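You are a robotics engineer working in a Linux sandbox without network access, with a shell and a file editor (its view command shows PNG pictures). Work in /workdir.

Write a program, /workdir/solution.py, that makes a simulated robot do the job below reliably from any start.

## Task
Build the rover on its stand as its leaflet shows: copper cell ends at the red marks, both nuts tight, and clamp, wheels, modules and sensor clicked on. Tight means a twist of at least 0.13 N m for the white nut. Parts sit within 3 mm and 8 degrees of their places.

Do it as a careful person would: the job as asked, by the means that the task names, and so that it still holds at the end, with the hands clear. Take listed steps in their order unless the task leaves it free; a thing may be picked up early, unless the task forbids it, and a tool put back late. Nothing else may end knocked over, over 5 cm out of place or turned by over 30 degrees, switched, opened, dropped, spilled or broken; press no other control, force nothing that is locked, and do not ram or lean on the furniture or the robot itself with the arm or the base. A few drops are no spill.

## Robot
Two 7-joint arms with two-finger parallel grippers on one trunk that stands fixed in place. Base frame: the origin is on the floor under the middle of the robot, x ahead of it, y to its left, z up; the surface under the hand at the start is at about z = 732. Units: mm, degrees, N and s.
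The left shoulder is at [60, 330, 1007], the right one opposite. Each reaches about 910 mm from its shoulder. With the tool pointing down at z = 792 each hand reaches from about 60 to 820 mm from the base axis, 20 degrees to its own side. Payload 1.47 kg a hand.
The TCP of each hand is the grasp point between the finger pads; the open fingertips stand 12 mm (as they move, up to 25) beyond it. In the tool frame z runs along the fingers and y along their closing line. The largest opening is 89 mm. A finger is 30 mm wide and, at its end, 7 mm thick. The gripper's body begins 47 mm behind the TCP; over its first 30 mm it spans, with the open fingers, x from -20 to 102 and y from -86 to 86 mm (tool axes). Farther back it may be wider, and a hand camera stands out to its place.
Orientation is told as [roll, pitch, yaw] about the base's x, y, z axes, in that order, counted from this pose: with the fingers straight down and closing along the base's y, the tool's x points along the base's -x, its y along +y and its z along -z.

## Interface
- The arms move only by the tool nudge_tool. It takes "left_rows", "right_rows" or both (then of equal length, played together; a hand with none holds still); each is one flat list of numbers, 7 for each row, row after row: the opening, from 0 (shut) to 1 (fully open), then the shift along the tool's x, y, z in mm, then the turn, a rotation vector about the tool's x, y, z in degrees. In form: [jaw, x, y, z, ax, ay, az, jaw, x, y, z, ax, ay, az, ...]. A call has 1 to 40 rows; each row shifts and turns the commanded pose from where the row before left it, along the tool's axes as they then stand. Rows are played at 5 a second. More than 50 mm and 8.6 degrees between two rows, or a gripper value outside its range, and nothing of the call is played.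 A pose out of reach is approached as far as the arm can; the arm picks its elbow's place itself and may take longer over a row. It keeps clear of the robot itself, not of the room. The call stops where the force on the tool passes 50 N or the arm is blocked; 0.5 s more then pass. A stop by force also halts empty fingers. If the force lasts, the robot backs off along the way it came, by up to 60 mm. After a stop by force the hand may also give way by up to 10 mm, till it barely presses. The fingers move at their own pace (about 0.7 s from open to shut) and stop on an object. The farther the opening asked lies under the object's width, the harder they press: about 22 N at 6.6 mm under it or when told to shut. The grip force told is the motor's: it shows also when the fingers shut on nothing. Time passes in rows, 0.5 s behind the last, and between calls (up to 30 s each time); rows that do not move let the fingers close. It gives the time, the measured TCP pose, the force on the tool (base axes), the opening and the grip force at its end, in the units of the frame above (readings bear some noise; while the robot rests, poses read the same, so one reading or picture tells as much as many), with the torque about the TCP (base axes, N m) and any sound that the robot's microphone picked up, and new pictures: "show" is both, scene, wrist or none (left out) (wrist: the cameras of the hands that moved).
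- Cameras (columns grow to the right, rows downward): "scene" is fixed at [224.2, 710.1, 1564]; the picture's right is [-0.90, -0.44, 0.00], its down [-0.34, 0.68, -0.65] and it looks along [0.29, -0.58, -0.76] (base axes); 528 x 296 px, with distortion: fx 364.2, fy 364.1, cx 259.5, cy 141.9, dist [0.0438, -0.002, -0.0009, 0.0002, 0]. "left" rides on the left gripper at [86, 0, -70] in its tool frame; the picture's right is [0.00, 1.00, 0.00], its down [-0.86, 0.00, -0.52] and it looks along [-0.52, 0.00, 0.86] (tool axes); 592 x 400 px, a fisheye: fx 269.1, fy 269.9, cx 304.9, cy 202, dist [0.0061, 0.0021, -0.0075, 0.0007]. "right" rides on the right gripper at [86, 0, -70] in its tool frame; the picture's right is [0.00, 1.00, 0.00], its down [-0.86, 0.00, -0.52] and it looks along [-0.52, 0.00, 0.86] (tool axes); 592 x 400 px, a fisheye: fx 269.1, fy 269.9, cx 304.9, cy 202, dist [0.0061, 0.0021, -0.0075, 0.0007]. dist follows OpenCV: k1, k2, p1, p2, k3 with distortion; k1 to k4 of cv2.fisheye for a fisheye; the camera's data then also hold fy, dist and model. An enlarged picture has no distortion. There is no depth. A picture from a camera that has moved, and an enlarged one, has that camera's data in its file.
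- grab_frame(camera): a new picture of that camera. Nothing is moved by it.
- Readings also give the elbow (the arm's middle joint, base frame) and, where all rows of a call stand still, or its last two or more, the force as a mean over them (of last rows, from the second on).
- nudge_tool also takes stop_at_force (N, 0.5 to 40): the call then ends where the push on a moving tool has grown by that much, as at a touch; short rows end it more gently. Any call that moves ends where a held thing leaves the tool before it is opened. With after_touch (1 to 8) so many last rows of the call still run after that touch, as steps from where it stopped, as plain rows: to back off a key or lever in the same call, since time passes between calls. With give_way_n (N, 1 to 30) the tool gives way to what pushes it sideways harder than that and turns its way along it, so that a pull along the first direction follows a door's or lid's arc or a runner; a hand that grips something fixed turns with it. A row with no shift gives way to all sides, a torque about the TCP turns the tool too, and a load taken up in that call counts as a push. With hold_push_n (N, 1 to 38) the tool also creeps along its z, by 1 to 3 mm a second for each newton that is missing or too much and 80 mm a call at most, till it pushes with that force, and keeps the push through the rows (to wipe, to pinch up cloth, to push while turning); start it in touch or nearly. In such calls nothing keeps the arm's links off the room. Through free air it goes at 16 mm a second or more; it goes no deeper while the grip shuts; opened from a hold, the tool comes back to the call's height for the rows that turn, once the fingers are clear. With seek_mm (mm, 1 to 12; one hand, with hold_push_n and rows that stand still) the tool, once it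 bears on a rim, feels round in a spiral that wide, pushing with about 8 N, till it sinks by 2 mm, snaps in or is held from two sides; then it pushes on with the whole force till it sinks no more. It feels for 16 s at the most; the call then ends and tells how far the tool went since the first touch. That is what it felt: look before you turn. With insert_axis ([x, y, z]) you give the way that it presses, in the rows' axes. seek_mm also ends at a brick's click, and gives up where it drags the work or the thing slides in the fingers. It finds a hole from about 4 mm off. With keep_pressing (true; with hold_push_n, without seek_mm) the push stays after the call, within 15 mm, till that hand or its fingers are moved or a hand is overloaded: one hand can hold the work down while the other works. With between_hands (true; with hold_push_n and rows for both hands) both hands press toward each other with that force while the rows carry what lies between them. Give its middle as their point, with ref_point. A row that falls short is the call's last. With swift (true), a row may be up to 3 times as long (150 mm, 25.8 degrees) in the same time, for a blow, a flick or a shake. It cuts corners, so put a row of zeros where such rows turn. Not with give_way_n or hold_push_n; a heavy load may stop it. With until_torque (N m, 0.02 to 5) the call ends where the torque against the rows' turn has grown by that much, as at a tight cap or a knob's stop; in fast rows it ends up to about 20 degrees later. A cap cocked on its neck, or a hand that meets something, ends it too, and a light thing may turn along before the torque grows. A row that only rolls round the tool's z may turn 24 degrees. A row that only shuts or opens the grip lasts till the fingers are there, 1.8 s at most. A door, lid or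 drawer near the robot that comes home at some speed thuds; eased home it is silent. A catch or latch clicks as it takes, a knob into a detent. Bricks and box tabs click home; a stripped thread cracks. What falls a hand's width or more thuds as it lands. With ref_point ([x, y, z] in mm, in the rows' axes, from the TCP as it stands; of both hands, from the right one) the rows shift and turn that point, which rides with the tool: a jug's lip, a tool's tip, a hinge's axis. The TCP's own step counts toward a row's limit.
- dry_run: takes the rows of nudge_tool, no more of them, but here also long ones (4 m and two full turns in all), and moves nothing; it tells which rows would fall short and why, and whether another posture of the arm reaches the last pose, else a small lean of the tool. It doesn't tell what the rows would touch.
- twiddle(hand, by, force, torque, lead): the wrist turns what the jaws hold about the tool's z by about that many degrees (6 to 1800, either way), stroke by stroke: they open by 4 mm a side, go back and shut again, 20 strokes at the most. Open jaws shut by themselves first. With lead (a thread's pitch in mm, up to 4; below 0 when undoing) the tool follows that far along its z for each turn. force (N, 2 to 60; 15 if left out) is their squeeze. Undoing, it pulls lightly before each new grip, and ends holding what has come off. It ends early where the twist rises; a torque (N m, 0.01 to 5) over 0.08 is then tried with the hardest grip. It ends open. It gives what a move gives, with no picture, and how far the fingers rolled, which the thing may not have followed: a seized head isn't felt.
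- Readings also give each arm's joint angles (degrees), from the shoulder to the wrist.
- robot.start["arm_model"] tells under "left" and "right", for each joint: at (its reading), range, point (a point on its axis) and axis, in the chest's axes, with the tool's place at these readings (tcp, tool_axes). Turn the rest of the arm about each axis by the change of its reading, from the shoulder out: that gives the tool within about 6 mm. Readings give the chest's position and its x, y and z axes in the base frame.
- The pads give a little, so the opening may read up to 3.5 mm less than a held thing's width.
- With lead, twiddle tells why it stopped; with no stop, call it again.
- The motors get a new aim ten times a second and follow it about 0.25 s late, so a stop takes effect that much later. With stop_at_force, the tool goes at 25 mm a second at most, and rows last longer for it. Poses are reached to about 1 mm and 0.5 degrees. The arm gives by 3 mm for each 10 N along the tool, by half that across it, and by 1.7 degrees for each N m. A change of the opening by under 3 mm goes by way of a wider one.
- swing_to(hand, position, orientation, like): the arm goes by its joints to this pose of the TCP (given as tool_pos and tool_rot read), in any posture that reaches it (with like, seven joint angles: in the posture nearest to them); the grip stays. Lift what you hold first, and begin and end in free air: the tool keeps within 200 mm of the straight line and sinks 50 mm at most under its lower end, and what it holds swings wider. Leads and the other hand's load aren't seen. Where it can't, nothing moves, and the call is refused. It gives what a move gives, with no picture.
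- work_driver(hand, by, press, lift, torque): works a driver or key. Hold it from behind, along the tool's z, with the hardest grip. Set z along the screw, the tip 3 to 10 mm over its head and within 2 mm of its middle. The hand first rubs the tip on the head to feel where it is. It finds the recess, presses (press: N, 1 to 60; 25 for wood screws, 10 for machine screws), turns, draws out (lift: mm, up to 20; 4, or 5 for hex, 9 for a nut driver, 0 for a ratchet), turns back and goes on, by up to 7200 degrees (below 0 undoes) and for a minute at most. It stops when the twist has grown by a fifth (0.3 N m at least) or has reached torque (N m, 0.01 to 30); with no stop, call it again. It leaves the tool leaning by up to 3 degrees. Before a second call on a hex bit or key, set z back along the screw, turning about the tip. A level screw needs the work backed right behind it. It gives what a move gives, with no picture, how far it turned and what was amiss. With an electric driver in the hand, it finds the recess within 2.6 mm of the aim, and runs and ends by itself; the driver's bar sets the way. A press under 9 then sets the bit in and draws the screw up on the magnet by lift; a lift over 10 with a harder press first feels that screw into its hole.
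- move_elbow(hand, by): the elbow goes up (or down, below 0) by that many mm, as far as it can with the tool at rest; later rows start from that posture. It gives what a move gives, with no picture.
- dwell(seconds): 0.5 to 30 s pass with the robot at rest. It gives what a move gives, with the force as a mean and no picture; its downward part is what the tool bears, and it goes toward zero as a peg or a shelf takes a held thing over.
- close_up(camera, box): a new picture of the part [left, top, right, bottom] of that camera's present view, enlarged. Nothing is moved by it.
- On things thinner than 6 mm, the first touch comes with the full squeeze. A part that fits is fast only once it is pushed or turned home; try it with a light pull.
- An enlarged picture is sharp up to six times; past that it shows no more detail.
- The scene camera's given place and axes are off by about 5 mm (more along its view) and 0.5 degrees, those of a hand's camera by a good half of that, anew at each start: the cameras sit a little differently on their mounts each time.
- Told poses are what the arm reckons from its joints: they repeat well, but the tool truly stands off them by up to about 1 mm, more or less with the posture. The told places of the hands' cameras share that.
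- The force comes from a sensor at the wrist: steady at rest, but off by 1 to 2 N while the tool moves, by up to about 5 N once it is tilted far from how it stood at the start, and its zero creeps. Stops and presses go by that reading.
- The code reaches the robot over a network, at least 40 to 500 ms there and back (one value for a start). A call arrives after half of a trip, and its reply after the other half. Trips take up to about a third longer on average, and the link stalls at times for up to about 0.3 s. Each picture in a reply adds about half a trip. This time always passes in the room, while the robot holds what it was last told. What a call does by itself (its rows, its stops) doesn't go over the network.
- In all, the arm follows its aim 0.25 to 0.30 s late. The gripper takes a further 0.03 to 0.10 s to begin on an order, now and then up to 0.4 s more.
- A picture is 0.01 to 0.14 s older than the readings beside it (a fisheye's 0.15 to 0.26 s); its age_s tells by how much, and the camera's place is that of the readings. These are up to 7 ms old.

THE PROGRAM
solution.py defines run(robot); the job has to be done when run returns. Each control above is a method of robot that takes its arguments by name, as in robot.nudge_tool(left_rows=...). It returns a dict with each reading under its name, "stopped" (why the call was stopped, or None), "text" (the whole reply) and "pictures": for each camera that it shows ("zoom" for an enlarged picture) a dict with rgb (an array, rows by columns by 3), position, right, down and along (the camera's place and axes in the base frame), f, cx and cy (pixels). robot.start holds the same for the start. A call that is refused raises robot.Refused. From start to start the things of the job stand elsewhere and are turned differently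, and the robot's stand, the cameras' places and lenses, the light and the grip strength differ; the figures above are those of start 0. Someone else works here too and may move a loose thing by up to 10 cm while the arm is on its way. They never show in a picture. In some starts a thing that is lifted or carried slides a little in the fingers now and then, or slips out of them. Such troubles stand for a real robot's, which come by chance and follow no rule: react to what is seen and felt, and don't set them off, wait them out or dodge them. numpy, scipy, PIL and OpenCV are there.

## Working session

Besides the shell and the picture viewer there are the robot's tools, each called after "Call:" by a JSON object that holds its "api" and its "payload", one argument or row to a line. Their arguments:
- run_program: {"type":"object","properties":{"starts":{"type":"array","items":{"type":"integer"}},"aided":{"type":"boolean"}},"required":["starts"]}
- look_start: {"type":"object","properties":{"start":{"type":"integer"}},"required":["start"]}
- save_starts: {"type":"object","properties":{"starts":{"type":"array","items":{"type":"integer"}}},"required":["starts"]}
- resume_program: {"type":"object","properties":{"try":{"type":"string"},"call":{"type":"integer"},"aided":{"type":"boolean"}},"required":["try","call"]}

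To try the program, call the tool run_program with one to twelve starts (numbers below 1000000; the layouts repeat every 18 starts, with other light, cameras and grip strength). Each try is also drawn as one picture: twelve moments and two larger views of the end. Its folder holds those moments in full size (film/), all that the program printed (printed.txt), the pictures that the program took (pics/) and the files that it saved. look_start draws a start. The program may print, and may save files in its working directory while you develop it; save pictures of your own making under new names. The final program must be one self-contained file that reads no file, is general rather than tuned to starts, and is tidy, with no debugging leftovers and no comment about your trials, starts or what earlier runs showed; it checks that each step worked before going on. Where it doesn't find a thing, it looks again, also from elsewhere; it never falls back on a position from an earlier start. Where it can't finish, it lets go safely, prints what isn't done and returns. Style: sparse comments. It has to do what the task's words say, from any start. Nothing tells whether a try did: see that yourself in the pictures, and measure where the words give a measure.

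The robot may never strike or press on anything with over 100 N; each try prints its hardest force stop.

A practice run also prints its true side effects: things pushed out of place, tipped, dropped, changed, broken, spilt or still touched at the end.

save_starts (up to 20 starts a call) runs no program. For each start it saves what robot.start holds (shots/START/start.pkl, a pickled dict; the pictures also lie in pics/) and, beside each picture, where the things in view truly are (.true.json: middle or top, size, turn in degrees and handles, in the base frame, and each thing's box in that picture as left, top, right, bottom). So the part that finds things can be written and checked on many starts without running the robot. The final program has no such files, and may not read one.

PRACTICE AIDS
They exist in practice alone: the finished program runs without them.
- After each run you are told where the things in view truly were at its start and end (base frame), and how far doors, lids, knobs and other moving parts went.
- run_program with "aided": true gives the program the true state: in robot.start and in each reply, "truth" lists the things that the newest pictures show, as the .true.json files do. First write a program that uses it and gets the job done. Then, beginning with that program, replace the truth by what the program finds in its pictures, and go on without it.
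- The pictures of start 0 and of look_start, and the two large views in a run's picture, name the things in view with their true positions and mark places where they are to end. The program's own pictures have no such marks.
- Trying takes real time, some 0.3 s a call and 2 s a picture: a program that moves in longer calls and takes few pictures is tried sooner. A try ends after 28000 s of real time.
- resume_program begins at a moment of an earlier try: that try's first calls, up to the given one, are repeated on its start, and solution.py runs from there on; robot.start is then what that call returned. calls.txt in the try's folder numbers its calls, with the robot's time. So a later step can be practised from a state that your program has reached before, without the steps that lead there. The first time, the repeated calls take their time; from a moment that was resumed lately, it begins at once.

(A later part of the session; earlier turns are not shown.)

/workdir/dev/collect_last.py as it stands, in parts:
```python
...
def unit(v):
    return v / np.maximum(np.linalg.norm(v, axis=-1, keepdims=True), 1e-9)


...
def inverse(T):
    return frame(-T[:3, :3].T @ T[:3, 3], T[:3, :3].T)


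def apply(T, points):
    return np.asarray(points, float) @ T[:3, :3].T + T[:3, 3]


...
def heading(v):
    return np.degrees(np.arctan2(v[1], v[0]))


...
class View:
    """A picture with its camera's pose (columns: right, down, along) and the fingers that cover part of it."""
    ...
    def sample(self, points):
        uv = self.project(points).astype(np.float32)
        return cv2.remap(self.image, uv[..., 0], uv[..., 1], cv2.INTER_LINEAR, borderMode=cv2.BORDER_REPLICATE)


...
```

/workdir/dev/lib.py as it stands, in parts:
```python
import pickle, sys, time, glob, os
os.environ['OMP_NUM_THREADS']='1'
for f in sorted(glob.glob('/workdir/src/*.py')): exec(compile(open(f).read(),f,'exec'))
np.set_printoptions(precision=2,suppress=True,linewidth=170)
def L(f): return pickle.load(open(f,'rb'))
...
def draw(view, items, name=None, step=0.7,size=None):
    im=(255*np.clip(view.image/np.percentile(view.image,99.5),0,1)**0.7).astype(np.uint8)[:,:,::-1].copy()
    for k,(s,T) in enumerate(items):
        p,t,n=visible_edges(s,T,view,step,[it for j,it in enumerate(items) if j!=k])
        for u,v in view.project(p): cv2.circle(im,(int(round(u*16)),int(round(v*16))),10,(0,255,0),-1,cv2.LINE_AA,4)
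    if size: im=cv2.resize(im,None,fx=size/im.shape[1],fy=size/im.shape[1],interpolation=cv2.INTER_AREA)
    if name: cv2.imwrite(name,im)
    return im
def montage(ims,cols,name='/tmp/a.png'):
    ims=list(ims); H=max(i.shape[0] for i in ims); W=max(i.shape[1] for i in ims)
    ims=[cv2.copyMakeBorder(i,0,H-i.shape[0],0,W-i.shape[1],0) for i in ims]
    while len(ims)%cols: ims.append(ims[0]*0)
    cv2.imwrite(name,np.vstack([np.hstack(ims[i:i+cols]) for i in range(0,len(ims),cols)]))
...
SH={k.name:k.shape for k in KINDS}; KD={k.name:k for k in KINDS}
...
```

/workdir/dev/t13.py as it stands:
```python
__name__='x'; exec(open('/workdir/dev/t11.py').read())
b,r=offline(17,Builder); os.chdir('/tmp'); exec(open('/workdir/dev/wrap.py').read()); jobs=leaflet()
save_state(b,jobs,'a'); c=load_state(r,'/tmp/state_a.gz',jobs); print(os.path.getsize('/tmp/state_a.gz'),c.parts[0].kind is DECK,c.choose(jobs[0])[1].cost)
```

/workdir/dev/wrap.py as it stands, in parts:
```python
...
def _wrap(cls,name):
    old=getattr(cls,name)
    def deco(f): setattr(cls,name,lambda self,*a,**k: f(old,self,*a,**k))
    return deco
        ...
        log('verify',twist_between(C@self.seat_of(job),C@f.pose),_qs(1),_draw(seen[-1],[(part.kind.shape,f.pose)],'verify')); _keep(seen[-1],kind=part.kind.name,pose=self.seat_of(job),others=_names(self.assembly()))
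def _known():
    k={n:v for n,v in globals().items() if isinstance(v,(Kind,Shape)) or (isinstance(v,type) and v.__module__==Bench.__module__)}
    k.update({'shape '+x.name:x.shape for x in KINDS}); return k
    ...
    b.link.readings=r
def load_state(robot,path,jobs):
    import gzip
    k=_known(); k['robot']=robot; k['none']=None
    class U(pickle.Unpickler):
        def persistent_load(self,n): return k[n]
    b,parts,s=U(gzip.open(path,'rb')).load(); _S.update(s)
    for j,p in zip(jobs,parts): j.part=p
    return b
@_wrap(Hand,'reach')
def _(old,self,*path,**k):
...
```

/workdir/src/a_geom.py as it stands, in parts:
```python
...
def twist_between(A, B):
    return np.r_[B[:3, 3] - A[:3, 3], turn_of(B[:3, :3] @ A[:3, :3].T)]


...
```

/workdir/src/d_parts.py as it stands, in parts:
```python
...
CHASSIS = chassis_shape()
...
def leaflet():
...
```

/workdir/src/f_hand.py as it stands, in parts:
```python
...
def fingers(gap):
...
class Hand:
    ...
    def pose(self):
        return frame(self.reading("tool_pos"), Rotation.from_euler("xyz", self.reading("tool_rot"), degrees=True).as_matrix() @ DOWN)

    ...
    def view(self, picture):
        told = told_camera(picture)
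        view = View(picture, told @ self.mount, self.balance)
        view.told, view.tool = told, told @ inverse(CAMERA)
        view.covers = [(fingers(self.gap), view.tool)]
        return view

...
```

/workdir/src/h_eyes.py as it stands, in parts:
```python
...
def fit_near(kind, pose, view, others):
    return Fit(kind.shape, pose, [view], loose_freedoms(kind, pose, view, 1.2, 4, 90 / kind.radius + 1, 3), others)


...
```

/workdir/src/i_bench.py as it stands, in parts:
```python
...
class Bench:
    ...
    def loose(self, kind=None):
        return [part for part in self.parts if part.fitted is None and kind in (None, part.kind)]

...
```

```bash
cd /workdir; cat >> dev/lib.py <<'EOF'
class Rb: pass
def state(path):
    if 'load_state' not in globals():
        src=open('/workdir/dev/wrap.py').read(); exec('import pickle\n_S={}\n'+src[src.index('def _known'):src.index("@_wrap(Hand,'reach')")],globals())
    jobs=leaflet(); return load_state(Rb(),path,jobs),jobs
def kept(path):
    d=L(path); v=View(dict(d['lens'],rgb=d['rgb']),d['camera'],d['balance']); v.tool=d['tool']; v.covers=[(fingers(d['gap']),v.tool)]
    return v,KD[d['kind']],d['pose'],[(SH.get(n,CHASSIS),T) for n,T in d['others']]
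EOF
ls runs/010_start3/state*; cat > dev/t17.py <<'EOF'
exec(open('/workdir/dev/lib.py').read())
b,jobs=state('runs/010_start3/state_154.gz'); job=jobs[-1]
for p in b.loose(): print(p.kind.name,p.middle,heading(p.pose[:3,0]).round())
EOF
python3 dev/t17.py
```

```text
runs/010_start3/state_133.gz
runs/010_start3/state_154.gz
runs/010_start3/state_44.gz
runs/010_start3/state_62.gz
runs/010_start3/state_85.gz
runs/010_start3/state_99.gz
wheel [462.76 216.92 741.73] 0.0
wheel [342.76 244.92 741.73] 0.0
motor [550.76 218.92 750.27] -124.0
motor [582.76 132.92 750.27] 154.0
holder [402.76  60.92 740.87] 120.0
cell [316.76 -17.08 743.8 ] 88.0
cell [ 366.76 -153.08  743.8 ] 29.0
cell [358.76 -81.08 743.8 ] -111.0
cell [386.76 -31.08 743.8 ] -155.0
nut [ 496.39 -118.47  816.35] -71.0
sensor [ 548.76 -201.08  747.72] 14.0
clamp [414.76 142.92 738.07] 80.0
```

```bash
cd /workdir; cat > dev/m.py <<'EOF'
import sys,cv2,numpy as np
cols,size=int(sys.argv[1]),int(sys.argv[2]); ims=[]; d=''
for a in sys.argv[3:]:
    if ':' in a: d,a=a.split(':'); d='runs/%03d_start%s/'%(int(d.split('_')[0]),d.split('_')[1])
    f=d+'v%03d.jpg'%int(a) if a.isdigit() else d+'pics/%03d_zoom.png'%int(a[1:]) if a[0]=='z' and a[1:].isdigit() else a
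    im=cv2.imread(f); s=size/max(im.shape[:2]); im=cv2.resize(im,None,fx=s,fy=s,interpolation=cv2.INTER_AREA)
    ims.append(cv2.copyMakeBorder(im,0,size-im.shape[0],0,size-im.shape[1],0))
while len(ims)%cols: ims.append(ims[0]*0)
cv2.imwrite('/tmp/a.png',np.vstack([np.hstack(ims[i:i+cols]) for i in range(0,len(ims),cols)]))
EOF
python3 dev/m.py 4 330 10_8:6 21 25 26 27 29 33 35
```

```text
(no output)
```

View /tmp/a.png

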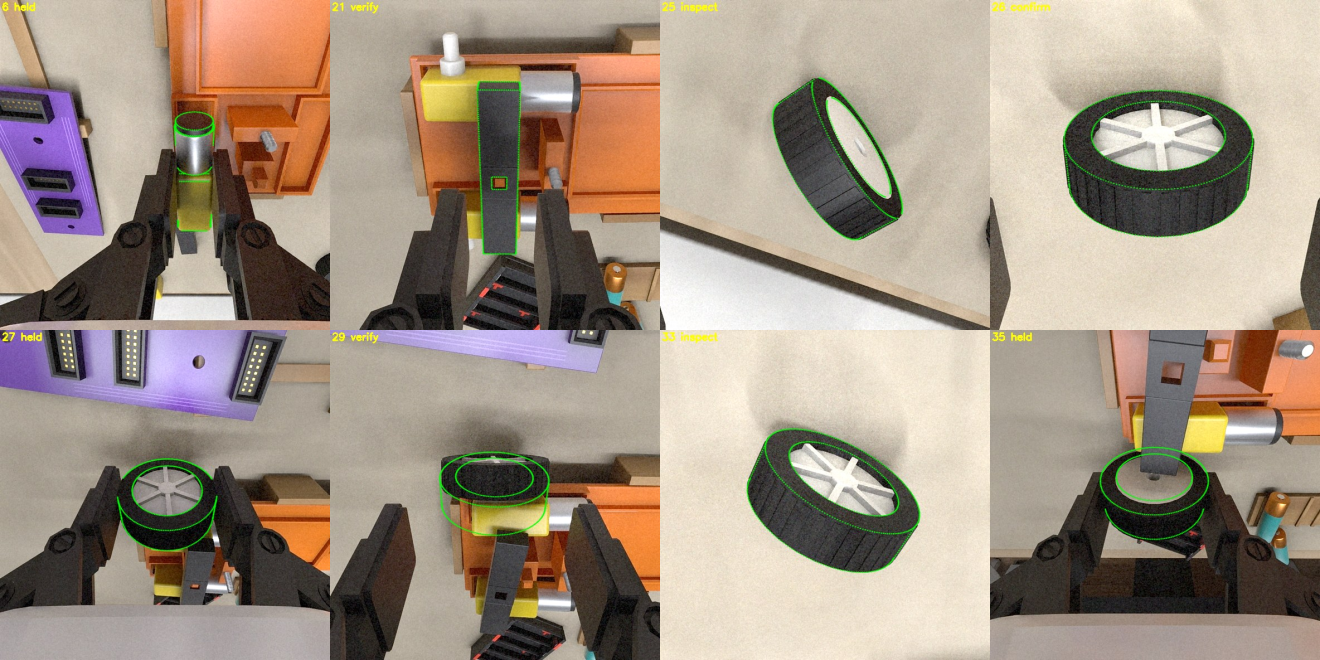

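```bash
cd /workdir; sed "s/  */ /g; s/| [a-z]* joints allow[^]]*\]//" runs/010_start17/log.txt | cut -c1-150 | tail -n 22 | grep "held\|base\|lined\|verify\|nudge"; python3 dev/m.py 3 440 10_17:24 27 28
```

```text
 209.0 #118 nudge {'stop_at_force': 5} [360. 71.1 763.6] F [0.1 0.1 0.1] gap 62.8 
 220.0 held [ 0.38 -0.55 0.77 0.12 0. -0.08] [0.76, 0.76] v021
 220.0 base [-1.02 -1. -0.29 0. 0. -0.03] [0.55] v022
 225.2 lined [-0.49 0.97 -0.04 -0.15 -0.38 0.03] 4 goal [498.81 -82.93 805.86]
 227.6 #127 nudge {'stop_at_force': 5} [498.9 -83.6 797. ] F [ 0.1 -0.4 -0.3] gap 48.8 
 230.3 verify [-0.2 -1.08 -1.11 1.5 -0.02 0.3 ] [0.78] v023
 241.5 #136 nudge {'stop_at_force': 5} [ 308.7 -172.7 764.2] F [ 0. 0. -0.2] gap 62.8 
 249.5 held [-0.1 0.45 0.48 -0.45 -0. 0.38] [0.78, 0.78] v026
 249.5 base [-1.29 -1.38 -0.26 0. 0. -0.06] [0.64] v027
 253.4 lined [ 0.03 -0.04 0.31 0.05 0.05 0.15] 3 goal [499.43 -99.94 806.81]
 255.8 #144 nudge {'stop_at_force': 5} [ 499.6 -100. 799.5] F [-0.3 0.1 1.5] gap 48.8 
 258.6 verify [-0.52 -1.62 2.51 -2.19 0.16 1.62] [0.61] v028
```

View /tmp/a.png

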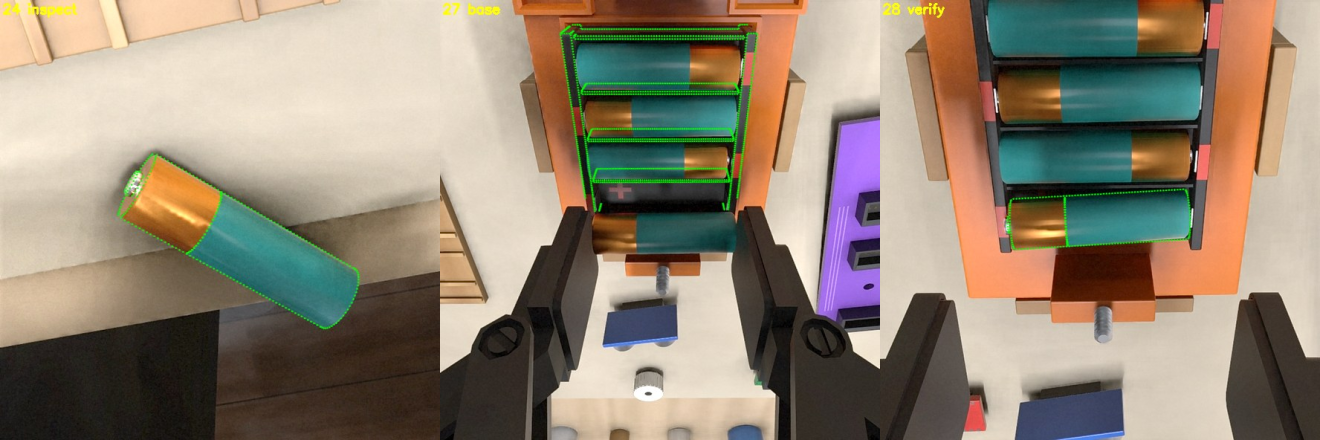

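```bash
cd /workdir; cat > dev/t18.py <<'EOF'
exec(open('/workdir/dev/lib.py').read())
def spoked(pose,view):
    eye=apply(inverse(pose),view.eye); z=16*(eye[2]>8); a=np.radians(np.arange(0,360,3))
    ring=apply(pose,np.stack(np.broadcast_arrays(np.outer([9,11,13,15],np.cos(a)),np.outer([9,11,13,15],np.sin(a)),z),-1))
    l=view.sample(ring).mean(2); F=np.abs(np.fft.rfft(l/l.mean(),axis=1)).mean(0)/60
    return z,abs(unit(eye-(0,0,z))[2]).round(2),F[[6,12,18]].round(3),F[[5,7,11,13,17,19]].mean().round(3)
for n in (22,23,24,25,26,27,30,31,32,33,34,35):
    v,k,p,o=kept('runs/010_start8/v%03d.pkl'%n); f=fit_near(k,p,v,[]); f=fit_near(k,f.pose,v,[]); print(n,round(f.quality,2),spoked(f.pose,v),twist_between(inverse(v.tool)@p,inverse(v.tool)@f.pose))
im=draw(v,[],size=600); montage([im,draw(v,[(k.shape,f.pose)],size=600)],2)
EOF
python3 dev/t18.py
```

```text
22 0.88 (np.int64(16), np.float64(0.86), array([0.03, 0.09, 0.07], dtype=float32), np.float32(0.039)) [ 1.82 -0.23 -0.02 -0.06  0.21  0.  ]
23 0.82 (np.int64(16), np.float64(0.55), array([0.13, 0.11, 0.02], dtype=float32), np.float32(0.076)) [ 0.25  0.34  0.07 -0.16  0.02  0.09]
24 0.78 (np.int64(16), np.float64(0.29), array([0.11, 0.04, 0.03], dtype=float32), np.float32(0.078)) [-1.12  0.01 -0.79  0.03  0.16 -0.01]
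25 0.66 (np.int64(0), np.float64(0.23), array([0.01, 0.  , 0.  ], dtype=float32), np.float32(0.006)) [ 0.85  1.05 -0.26  0.17 -0.12 -0.04]
26 0.73 (np.int64(16), np.float64(0.51), array([0.1 , 0.08, 0.03], dtype=float32), np.float32(0.055)) [ 0.23  0.07 -0.25  0.   -0.34  0.03]
27 0.75 (np.int64(16), np.float64(0.69), array([0.08, 0.14, 0.07], dtype=float32), np.float32(0.057)) [-2.05 -0.11 -0.34  0.    0.39  0.13]
30 0.85 (np.int64(16), np.float64(0.85), array([0.03, 0.1 , 0.07], dtype=float32), np.float32(0.044)) [ 0.18  1.93 -0.21  0.04  0.34  0.  ]
31 0.82 (np.int64(16), np.float64(0.56), array([0.09, 0.11, 0.05], dtype=float32), np.float32(0.067)) [-0.05  0.08 -0.04 -0.04  0.03  0.02]
32 0.8 (np.int64(16), np.float64(0.29), array([0.12, 0.05, 0.01], dtype=float32), np.float32(0.081)) [-1.55  0.15  0.07 -0.2   0.15  0.12]
33 0.73 (np.int64(16), np.float64(0.41), array([0.17, 0.07, 0.03], dtype=float32), np.float32(0.058)) [-2.11  1.84 -0.19  0.25 -0.52 -0.03]
34 0.61 (np.int64(0), np.float64(0.44), array([0.  , 0.  , 0.01], dtype=float32), np.float32(0.006)) [ 0.36  0.56 -0.41  0.   -0.38  0.06]
35 0.4 (np.int64(0), np.float64(0.62), array([0.05, 0.02, 0.01], dtype=float32), np.float32(0.021)) [-1.92  0.02  0.03 -0.    0.54  0.28]
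```

View /tmp/a.png

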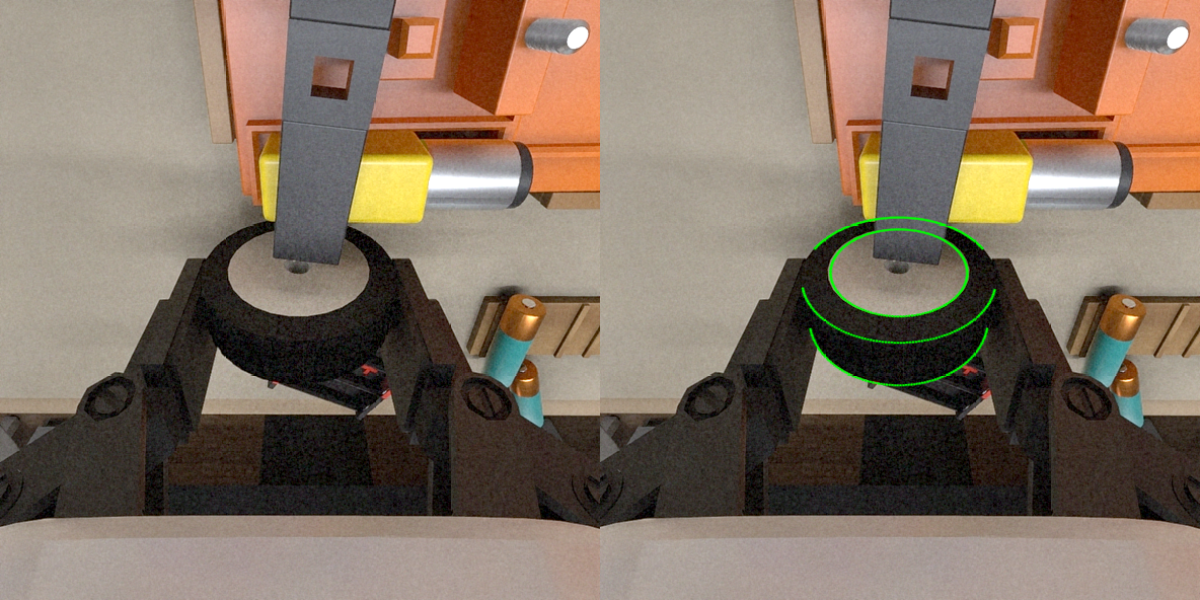

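```bash
cd /workdir; ls; ls src dev runs | head -150; wc -l src/*.py
```

```text
__pycache__
dev
pics
runs
shots
solution.py
src
start0
dev:
balances.pkl
base.py
collect1.py
collect_last.py
colours.npy
d1.py
d2.py
d3.py
d4.py
d5.py
dims.py
k1.py
k2.py
lib.py
m.py
main1.py
main2.py
mk.sh
mont.py
mountL0.pkl
mounts.pkl
ortho.py
poses.pkl
show.py
t1.py
t10.py
t11.py
t12.py
t13.py
t14.py
t15.py
t16.py
t17.py
t18.py
t2.py
t3.py
t4.py
t5.py
t6.py
t7.py
t8.py
t9.py
wrap.py

runs:
002_start0
003_start0
004_start0
005_start0
005_start1
006_start3
007_start1
007_start13
007_start14
007_start15
007_start17
007_start3
007_start4
007_start5
007_start7
007_start8
008_start17
008_start3
008_start8
009_start17
009_start3
009_start8
010_start17
010_start3
010_start8
011_start8
012_start8

src:
a_geom.py
b_view.py
c_edge.py
c_match.py
d_parts.py
e_arm.py
f_hand.py
g_room.py
h_eyes.py
i_bench.py
j_plan.py
k_work.py
  219 src/a_geom.py
   99 src/b_view.py
   89 src/c_edge.py
   47 src/c_match.py
  176 src/d_parts.py
   60 src/e_arm.py
  157 src/f_hand.py
   82 src/g_room.py
  121 src/h_eyes.py
  190 src/i_bench.py
  153 src/j_plan.py
  193 src/k_work.py
 1586 total
```

```bash
cd /workdir; cat src/a_geom.py src/b_view.py src/c_edge.py
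```

```text
"""Builds the rover kit on its stand. Parts are found by fitting solid models to hand-camera pictures."""
import itertools
from functools import lru_cache, reduce

import cv2
import numpy as np
from scipy import ndimage
from scipy.optimize import least_squares
from scipy.spatial import ConvexHull
from scipy.spatial.transform import Rotation

# ---------------------------------------------------------------- geometry (mm, degrees)

X, Y, Z = np.eye(3)
DOWN = np.diag([-1.0, 1.0, -1.0])


def unit(v):
    return v / np.maximum(np.linalg.norm(v, axis=-1, keepdims=True), 1e-9)


def turn(vector):
    return Rotation.from_rotvec(vector, degrees=True).as_matrix()


def turn_of(matrix):
    return Rotation.from_matrix(matrix).as_rotvec(degrees=True)


def frame(position=(0, 0, 0), axes=None):
    T = np.eye(4)
    T[:3, 3] = position
    if axes is not None:
        T[:3, :3] = axes
    return T


def inverse(T):
    return frame(-T[:3, :3].T @ T[:3, 3], T[:3, :3].T)


def apply(T, points):
    return np.asarray(points, float) @ T[:3, :3].T + T[:3, 3]


def shifted(T, by):
    return frame(T[:3, 3] + by, T[:3, :3])


def turned(T, vector, about=None):
    about = T[:3, 3] if about is None else about
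    R = turn(vector)
    return frame(about + R @ (T[:3, 3] - about), R @ T[:3, :3])


def moved(T, twist):
    return turned(shifted(T, twist[:3]), twist[3:])


def twist_between(A, B):
    return np.r_[B[:3, 3] - A[:3, 3], turn_of(B[:3, :3] @ A[:3, :3].T)]


def apart(A, B):
    return np.linalg.norm(A[:3, 3] - B[:3, 3]), np.linalg.norm(turn_of(A[:3, :3].T @ B[:3, :3]))


def heading(v):
    return np.degrees(np.arctan2(v[1], v[0]))


def hand_axes(yaw, lean=0.0):
    """Fingers down at lean 0; a positive lean raises the camera's side."""
    return turn(Z * yaw) @ turn(Y * lean) @ DOWN


def split_yaw(tool):
    """A tool's orientation as a yaw after a tilt."""
    _, _, z, w = Rotation.from_matrix(tool[:3, :3] @ DOWN).as_quat()
    yaw = 2 * np.degrees(np.arctan2(z, w))
    return yaw, turn_of(turn(-Z * yaw) @ tool[:3, :3] @ DOWN)


def angle(u, v):
    return np.degrees(np.arccos(np.clip(u @ v, -1, 1)))


def onto(u, v):
    """The smallest turn that takes one direction to another."""
    axis = np.cross(u, v)
    if np.linalg.norm(axis) < 1e-6:
        axis = np.cross(u, np.eye(3)[np.argmin(np.abs(u))])
    return turn(unit(axis) * angle(u, v))


def surface(boxes, spacing):
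    points = []
    for lo, hi in boxes:
        grid = np.stack(np.meshgrid(*[np.linspace(a, b, int((b - a) / spacing + 0.8) + 1) for a, b in zip(lo, hi)]), -1).reshape(-1, 3)
        points.append(grid[((grid == lo) | (grid == hi)).any(1)])
    return np.vstack(points)


class Shape:
    """Boxes and cylinders, with marks that only show as edges."""

    def __init__(self):
        self.boxes, self.rods, self.lines, self.rings, self.fillets = [], [], [], [], []

    def box(self, x, y, z, tint, edges=True, fillet=0.0):
        lo, hi = np.sort(np.array([x, y, z], float), axis=1).T
        self.boxes.append((lo + 0.3 * fillet, hi - 0.3 * fillet, tint))
        lo, hi = lo + fillet, hi - fillet
        for k in range(3 * edges):
            for a, b in itertools.product((lo, hi), repeat=2):
                p, q = lo.copy(), hi.copy()
                p[k - 1] = q[k - 1] = a[k - 1]
                p[k - 2] = q[k - 2] = b[k - 2]
                if fillet:
                    self.fillets.append((k, (p + q) / 2, fillet, (q - p)[k] / 2, tint))
                else:
                    self.lines.append((p, q))
        return self

    def rod(self, axis, centre, radius, length, tint):
        centre = np.array(centre, float)
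        self.rods.append((axis, centre, radius, length / 2, tint))
        for side in (-0.5, 0.5):
            self.ring(axis, centre + np.eye(3)[axis] * side * length, radius)
        return self

    def ring(self, axis, centre, radius):
        self.rings.append((axis, np.array(centre, float), radius))
        return self

    def outline(self, x, y, z):
        corners = np.array([(x[0], y[0], z), (x[1], y[0], z), (x[1], y[1], z), (x[0], y[1], z)], float)
        self.lines += [(corners[k - 1], corners[k]) for k in range(4)]
        return self

    def pocket(self, x, y, inner, wall, floor, top, bevel, tint):
        def span(grow):
            return (x - inner[0] / 2 - grow, x + inner[0] / 2 + grow), (y - inner[1] / 2 - grow, y + inner[1] / 2 + grow)

        (ox, oy), (ix, iy) = span(wall), span(bevel)
        for k in (0, 1):
            self.box((ox[k], ix[k]), oy, (floor, top), tint, False).box(ox, (oy[k], iy[k]), (floor, top), tint, False)
        self.lines += [(np.array([a, b, floor]), np.array([a, b, top])) for a in ox for b in oy]
        return self.outline(ox, oy, floor).outline(ox, oy, top).outline(ix, iy, top)

    def bounds(self):
        half = [np.where(np.arange(3) == axis, h, r) for axis, _, r, h, _ in self.rods]
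        return ([(lo, hi) for lo, hi, _ in self.boxes]
                + [(rod[1] - h, rod[1] + h) for rod, h in zip(self.rods, half)])

    def extent(self):
        lo, hi = zip(*self.bounds())
        return np.min(lo, 0), np.max(hi, 0)

    def edge_points(self, eye, step):
        lines = list(self.lines)
        for axis, centre, radius, half, _ in self.rods + self.fillets:
            along = np.eye(3)[axis]
            out = (eye - centre) * (1 - along)
            cos = min(radius / max(np.linalg.norm(out), 1e-6), 1.0)
            for side in (-1, 1):
                p = centre + radius * (unit(out) * cos + side * np.cross(along, unit(out)) * np.sqrt(1 - cos ** 2))
                lines.append((p - half * along, p + half * along))
        points, tangents = [], []
        for p, q in lines:
            n = int(np.linalg.norm(q - p) / step + 0.37)
            points.append(p + (np.arange(n)[:, None] + 0.5) / max(n, 1) * (q - p))
            tangents.append(np.tile(unit(q - p), (n, 1)))
        for axis, centre, radius in self.rings:
            a = np.linspace(0, 2 * np.pi, max(16, int(6.3 * radius / step + 0.37)), endpoint=False)[:, None]
            u, v = np.eye(3)[axis - 2], np.eye(3)[axis - 1]
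            points.append(centre + radius * (np.cos(a) * u + np.sin(a) * v))
            tangents.append(np.cos(a) * v - np.sin(a) * u)
        return np.vstack(points), np.vstack(tangents)

    def corners(self):
        """Points that span the shape's hull."""
        points = [np.array(list(itertools.product(*zip(lo, hi)))) for lo, hi, _ in self.boxes]
        a = np.radians(np.arange(0, 360, 15))[:, None]
        for axis, centre, radius, half, _ in self.rods:
            rim = centre + radius * (np.cos(a) * np.eye(3)[axis - 2] + np.sin(a) * np.eye(3)[axis - 1])
            points += [rim + side * half * np.eye(3)[axis] for side in (-1, 1)]
        return np.vstack(points)

    def cast(self, eye, points, grow=0.0):
        """Where the lines from eye to points first meet the shape (1 = at the point), and its tint there."""
        o = np.broadcast_to(eye, points.shape).T.astype(np.float32, order="C")
        d = (points - eye).T.astype(np.float32, order="C")
        d[np.abs(d) < 1e-6] = 1e-6
        first, tints = np.full(len(points), np.inf, np.float32), np.full(len(points), -1)

        def slab(k, lo, hi):
            a, b = (float(lo - grow) - o[k]) / d[k], (float(hi + grow) - o[k]) / d[k]
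            return np.minimum(a, b), np.maximum(a, b)

        def meet(tint, *spans):
            enter, leave = (reduce(pick, ends) for pick, ends in zip((np.maximum, np.minimum), zip(*spans)))
            hit = (enter < leave) & (enter > 0) & (enter < first)
            first[hit], tints[hit] = enter[hit], tint

        for lo, hi, tint in self.boxes:
            meet(tint, *(slab(k, lo[k], hi[k]) for k in range(3)))
        for k, centre, radius, half, tint in self.rods:
            u, v = o[k - 1] - float(centre[k - 1]), o[k - 2] - float(centre[k - 2])
            square = d[k - 1] ** 2 + d[k - 2] ** 2
            mid = -(d[k - 1] * u + d[k - 2] * v) / square
            miss = (d[k - 1] * v - d[k - 2] * u) ** 2 / square
            reach = np.sqrt(np.maximum((radius + grow) ** 2 - miss, 0) / square)
            meet(tint, (mid - reach, mid + reach), slab(k, centre[k] - half, centre[k] + half))
        return first, tints


def both(half):
    return -half, half


# ---------------------------------------------------------------- pictures

MAT, TABLE, DARK, WHITE, STEEL, ORANGE, COPPER, RED, YELLOW, GREEN, TEAL, BLUE, PURPLE = range(13)
HUES = {ORANGE: (15, 8, 0.45), COPPER: (25, 9, 0.55), RED: (0, 11, 0.3), YELLOW: (50, 10, 0.38),
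        GREEN: (128, 26, 0.13), TEAL: (178, 18, 0.25), BLUE: (228, 14, 0.2), PURPLE: (259, 14, 0.2)}
MAT_COLOUR = np.float32([1.09, 1.01, 0.89])


def ramp(x, low, high):
    return np.clip((x - low) / (high - low), 0, 1)


def chroma(colours):
    r, g, b = np.moveaxis(colours, -1, 0)
    light = (r + g + b) / 3
    return light, (r - (g + b) / 2) / (light + 0.1), 0.866 * (g - b) / (light + 0.1)


def classify(colours):
    """How well colours match each tint, from 0 to 1; white is neutral and the mat's lightness is 1."""
    light, a, b = chroma(colours)
    depth, hue = np.hypot(a, b), np.degrees(np.arctan2(b, a))
    out = np.zeros((13,) + light.shape, np.float32)
    for tint, (middle, spread, least) in HUES.items():
        out[tint] = ramp(depth, 0.6 * least, 1.2 * least) * ramp(np.abs((hue - middle + 180) % 360 - 180), 1.8 * spread, 0.7 * spread)
    warm, aside, lit = 0.79 * a + 0.61 * b, np.abs(0.79 * b - 0.61 * a), ramp(light, 0.35, 0.55)
    out[MAT] = lit * ramp(np.hypot(warm - 0.155, aside), 0.07, 0.035)
    out[TABLE] = lit * ramp(warm, 0.07, 0.11) * ramp(warm, 0.45, 0.35) * ramp(aside - 0.15 * warm, 0.06, 0.03)
    out[DARK] = ramp(light - 0.25 * ramp(depth, 0.1, 0.04), 0.55, 0.35) * ramp(depth, 0.5, 0.3)
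    out[WHITE] = ramp(light, 0.6, 1.05) * ramp(depth, 0.12, 0.06)
    out[STEEL] = ramp(depth, 0.4, 0.25) * (1 - 0.7 * out[MAT])
    return out


def even_out(rgb, balance):
    """The picture with its colour cast removed and the mat brought to lightness 1 all over."""
    image = rgb.astype(np.float32) / balance
    small = cv2.resize(image, None, fx=0.125, fy=0.125, interpolation=cv2.INTER_AREA)
    level = max(np.percentile(small.mean(2), 70), 10.0)
    weight = classify(small / level)[MAT] ** 2
    if weight.mean() > 0.05:
        level = (weight * small.mean(2)).sum() / weight.sum()
    local = (cv2.GaussianBlur(weight * small.mean(2), (0, 0), 6) + 0.02 * level) / (cv2.GaussianBlur(weight, (0, 0), 6) + 0.02)
    return image / cv2.resize(np.float32(local), image.shape[1::-1])[..., None]


def project(lens, camera, points):
    x, y, z = np.moveaxis((points - camera[:3, 3]) @ camera[:3, :3], -1, 0)
    if lens.get("model") == "fisheye":
        r = np.maximum(np.hypot(x, y), 1e-9)
        t = np.arctan2(r, z)
        scale = t * np.polyval([*lens["dist"][::-1], 1], t * t) / r
    else:
        scale = 1 / np.maximum(z, 1e-3)
    return np.stack([lens["cx"] + lens["f"] * x * scale, lens["cy"] + lens.get("fy", lens["f"]) * y * scale], -1)


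class View:
    """A picture with its camera's pose (columns: right, down, along) and the things in the hand that cover part of it."""

    def __init__(self, picture, camera, balance, covers=()):
        self.lens = {k: v for k, v in picture.items() if k != "rgb"}
        self.image = even_out(picture["rgb"], balance)
        self.camera, self.covers = camera, list(covers)

    @property
    def eye(self):
        return self.camera[:3, 3]

    def project(self, points):
        return project(self.lens, self.camera, points)

    def shows(self, points, margin=6):
        u, v = np.moveaxis(self.project(points), -1, 0)
        rows, columns = self.image.shape[:2]
        inside = (u > margin) & (v > margin) & (u < columns - margin) & (v < rows - margin)
        return inside & (unit(points - self.eye) @ self.camera[:3, 2] > 0.52)

    def hides(self, points, others=()):
        hidden = np.zeros(len(points), bool)
        for shapes, grow in ((self.covers, 0.8), (others, -0.05)):
            for shape, pose in shapes:
                back = inverse(pose)
                hidden |= shape.cast(apply(back, self.eye), apply(back, points), grow)[0] < 1
        return hidden

    def pixel_size(self, points):
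        return np.median(np.linalg.norm(points - self.eye, axis=-1)) / self.lens["f"]

    def sample(self, points):
        uv = self.project(points).astype(np.float32)
        return cv2.remap(self.image, uv[..., 0], uv[..., 1], cv2.INTER_LINEAR, borderMode=cv2.BORDER_REPLICATE)


def told_camera(picture):
    axes = Rotation.from_matrix(np.column_stack([picture[k] for k in ("right", "down", "along")])).as_matrix()
    return frame(picture["position"], axes)


def visible_edges(shape, pose, view, step, others=()):
    """Edge points of a shape that a view shows, with their directions and the normals of their sight planes."""
    eye = apply(inverse(pose), view.eye)
    local, tangents = shape.edge_points(eye, step)
    points, tangents = apply(pose, local), tangents @ pose[:3, :3].T
    normals = np.cross(tangents, unit(points - view.eye))
    keep = view.shows(points) & (np.linalg.norm(normals, axis=1) > 0.3)
    keep[keep] = shape.cast(eye, local[keep], -0.04)[0] > 1
    keep[keep] = ~view.hides(points[keep], others)
    return points[keep], tangents[keep], unit(normals[keep])


def edge_profiles(view, points, tangents, normals, width):
    pixel = view.pixel_size(points)
    step = max(0.6 * pixel, width / 30)
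    offsets = np.arange(-int(width / step) - 3, int(width / step) + 4) * step
    colours = np.mean([view.sample((points + tangents * s * pixel)[:, None] + offsets[:, None] * normals[:, None])
                       for s in (-3, -1.5, 0, 1.5, 3)], axis=0)
    slope = ndimage.gaussian_filter1d(colours, 1.1, axis=1, order=1, mode="nearest")
    return offsets, np.linalg.norm(slope, axis=2) / (colours.mean(2) + 0.25)


def nearest_edges(offsets, strength, spread):
    """For each profile the offset of its likeliest edge, and how far to trust it."""
    a, b, c = strength[:, :-2], strength[:, 1:-1], strength[:, 2:]
    at = offsets[1:-1] + (offsets[1] - offsets[0]) * np.clip((a - c) / np.minimum(2 * (a - 2 * b + c), -1e-9), -0.5, 0.5)
    trust = np.where((b > a) & (b >= c), b ** 2 / (b ** 2 + 0.05 ** 2), 0) * np.exp(-0.5 * (at / spread) ** 2)
    best = (np.arange(len(b)), (trust * b ** 0.3).argmax(1))
    return at[best], trust[best]


def freedoms(axes=np.eye(3), **spread):
    """Twists of one standard deviation along (x, y, z) and about (a, b, c) some axes, in the order given."""
    twists = np.kron(np.eye(2), axes.T)
    return np.array([twists["xyzabc".index(name)] * size for name, size in spread.items()])


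def edge_motion(points, normals, pose, freedom):
    return np.hstack([normals, np.radians(np.cross(points - pose[:3, 3], normals))]) @ freedom.T


def search_edges(shape, pose, views, freedom, others):
    """The best match on a grid over the first three freedoms."""
    step = np.linalg.norm(np.ptp(shape.extent(), axis=0)) / 40
    seen = [(view, *visible_edges(shape, pose, view, step, others)) for view in views]
    seen = [(view, p, t, n, edge_motion(p, n, pose, freedom[:3])) for view, p, t, n in seen if len(p) > 5]
    if not seen:
        return np.zeros(3)
    reach = 2.5 * np.percentile(np.abs(np.vstack([s[4] for s in seen])), 85, axis=0)
    pitch = max(0.25, reach.prod() ** (1 / 3) / 11)
    grid = np.stack(np.meshgrid(*[np.linspace(-2.5, 2.5, 2 * int(r / pitch + 0.7) + 1) * (r > 0.3 * pitch) for r in reach]), -1).reshape(-1, 3)
    score, count = np.zeros(len(grid)), 0
    for view, points, tangents, normals, motion in seen:
        offsets, strength = edge_profiles(view, points, tangents, normals, 1.5 * reach.max() + 1)
        spacing = offsets[1] - offsets[0]
        table = ndimage.gaussian_filter1d(strength ** 2 / (strength ** 2 + 0.06 ** 2), 0.4 * pitch / spacing, axis=1)
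        table[:, [0, -1]] = np.median(table)
        index = np.clip(np.float32(grid) @ np.float32(motion.T / spacing) + np.float32(len(offsets) / 2), 0, len(offsets) - 1)
        score += np.float32(table).ravel()[index.astype(np.int32) + np.arange(len(points), dtype=np.int32) * len(offsets)].sum(1)
        count += len(points)
    return grid[np.argmax(score / count - 0.004 * (grid ** 2).sum(1))]


class Fit:
    """A shape's pose matched to the edges in some views; quality is the share of its edges that were found."""

    def __init__(self, shape, pose, views, freedom, others=(), search=True):
        u, step = np.zeros(len(freedom)), np.linalg.norm(np.ptp(shape.extent(), axis=0)) / 70
        if search:
            u[:3] = search_edges(shape, pose, views, freedom, others)
        self.quality, self.information = 0.0, np.zeros((6, 6))
        for spread in (0.9, 0.6, 0.45, 0.3, 0.25):
            self.pose = moved(pose, u @ freedom)
            rows = []
            for view in views:
                points, tangents, normals = visible_edges(shape, self.pose, view, step, others)
                if len(points) > 5:
                    width = max(spread, 0.8 * view.pixel_size(points))
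                    gap, trust = nearest_edges(*edge_profiles(view, points, tangents, normals, 2.5 * width), width)
                    rows.append(np.column_stack([edge_motion(points, normals, self.pose, np.eye(6)), gap, trust, trust / width ** 2]))
            if not rows:
                return
            rows = np.vstack(rows)
            J, gap, weight = rows[:, :6], rows[:, 6], rows[:, 8] / 4
            self.quality, self.information = rows[:, 7].mean(), J.T @ (J * weight[:, None])
            u += np.linalg.solve(freedom @ self.information @ freedom.T + np.eye(len(u)), freedom @ J.T @ (weight * gap) - u)
        self.pose = moved(pose, u @ freedom)
```

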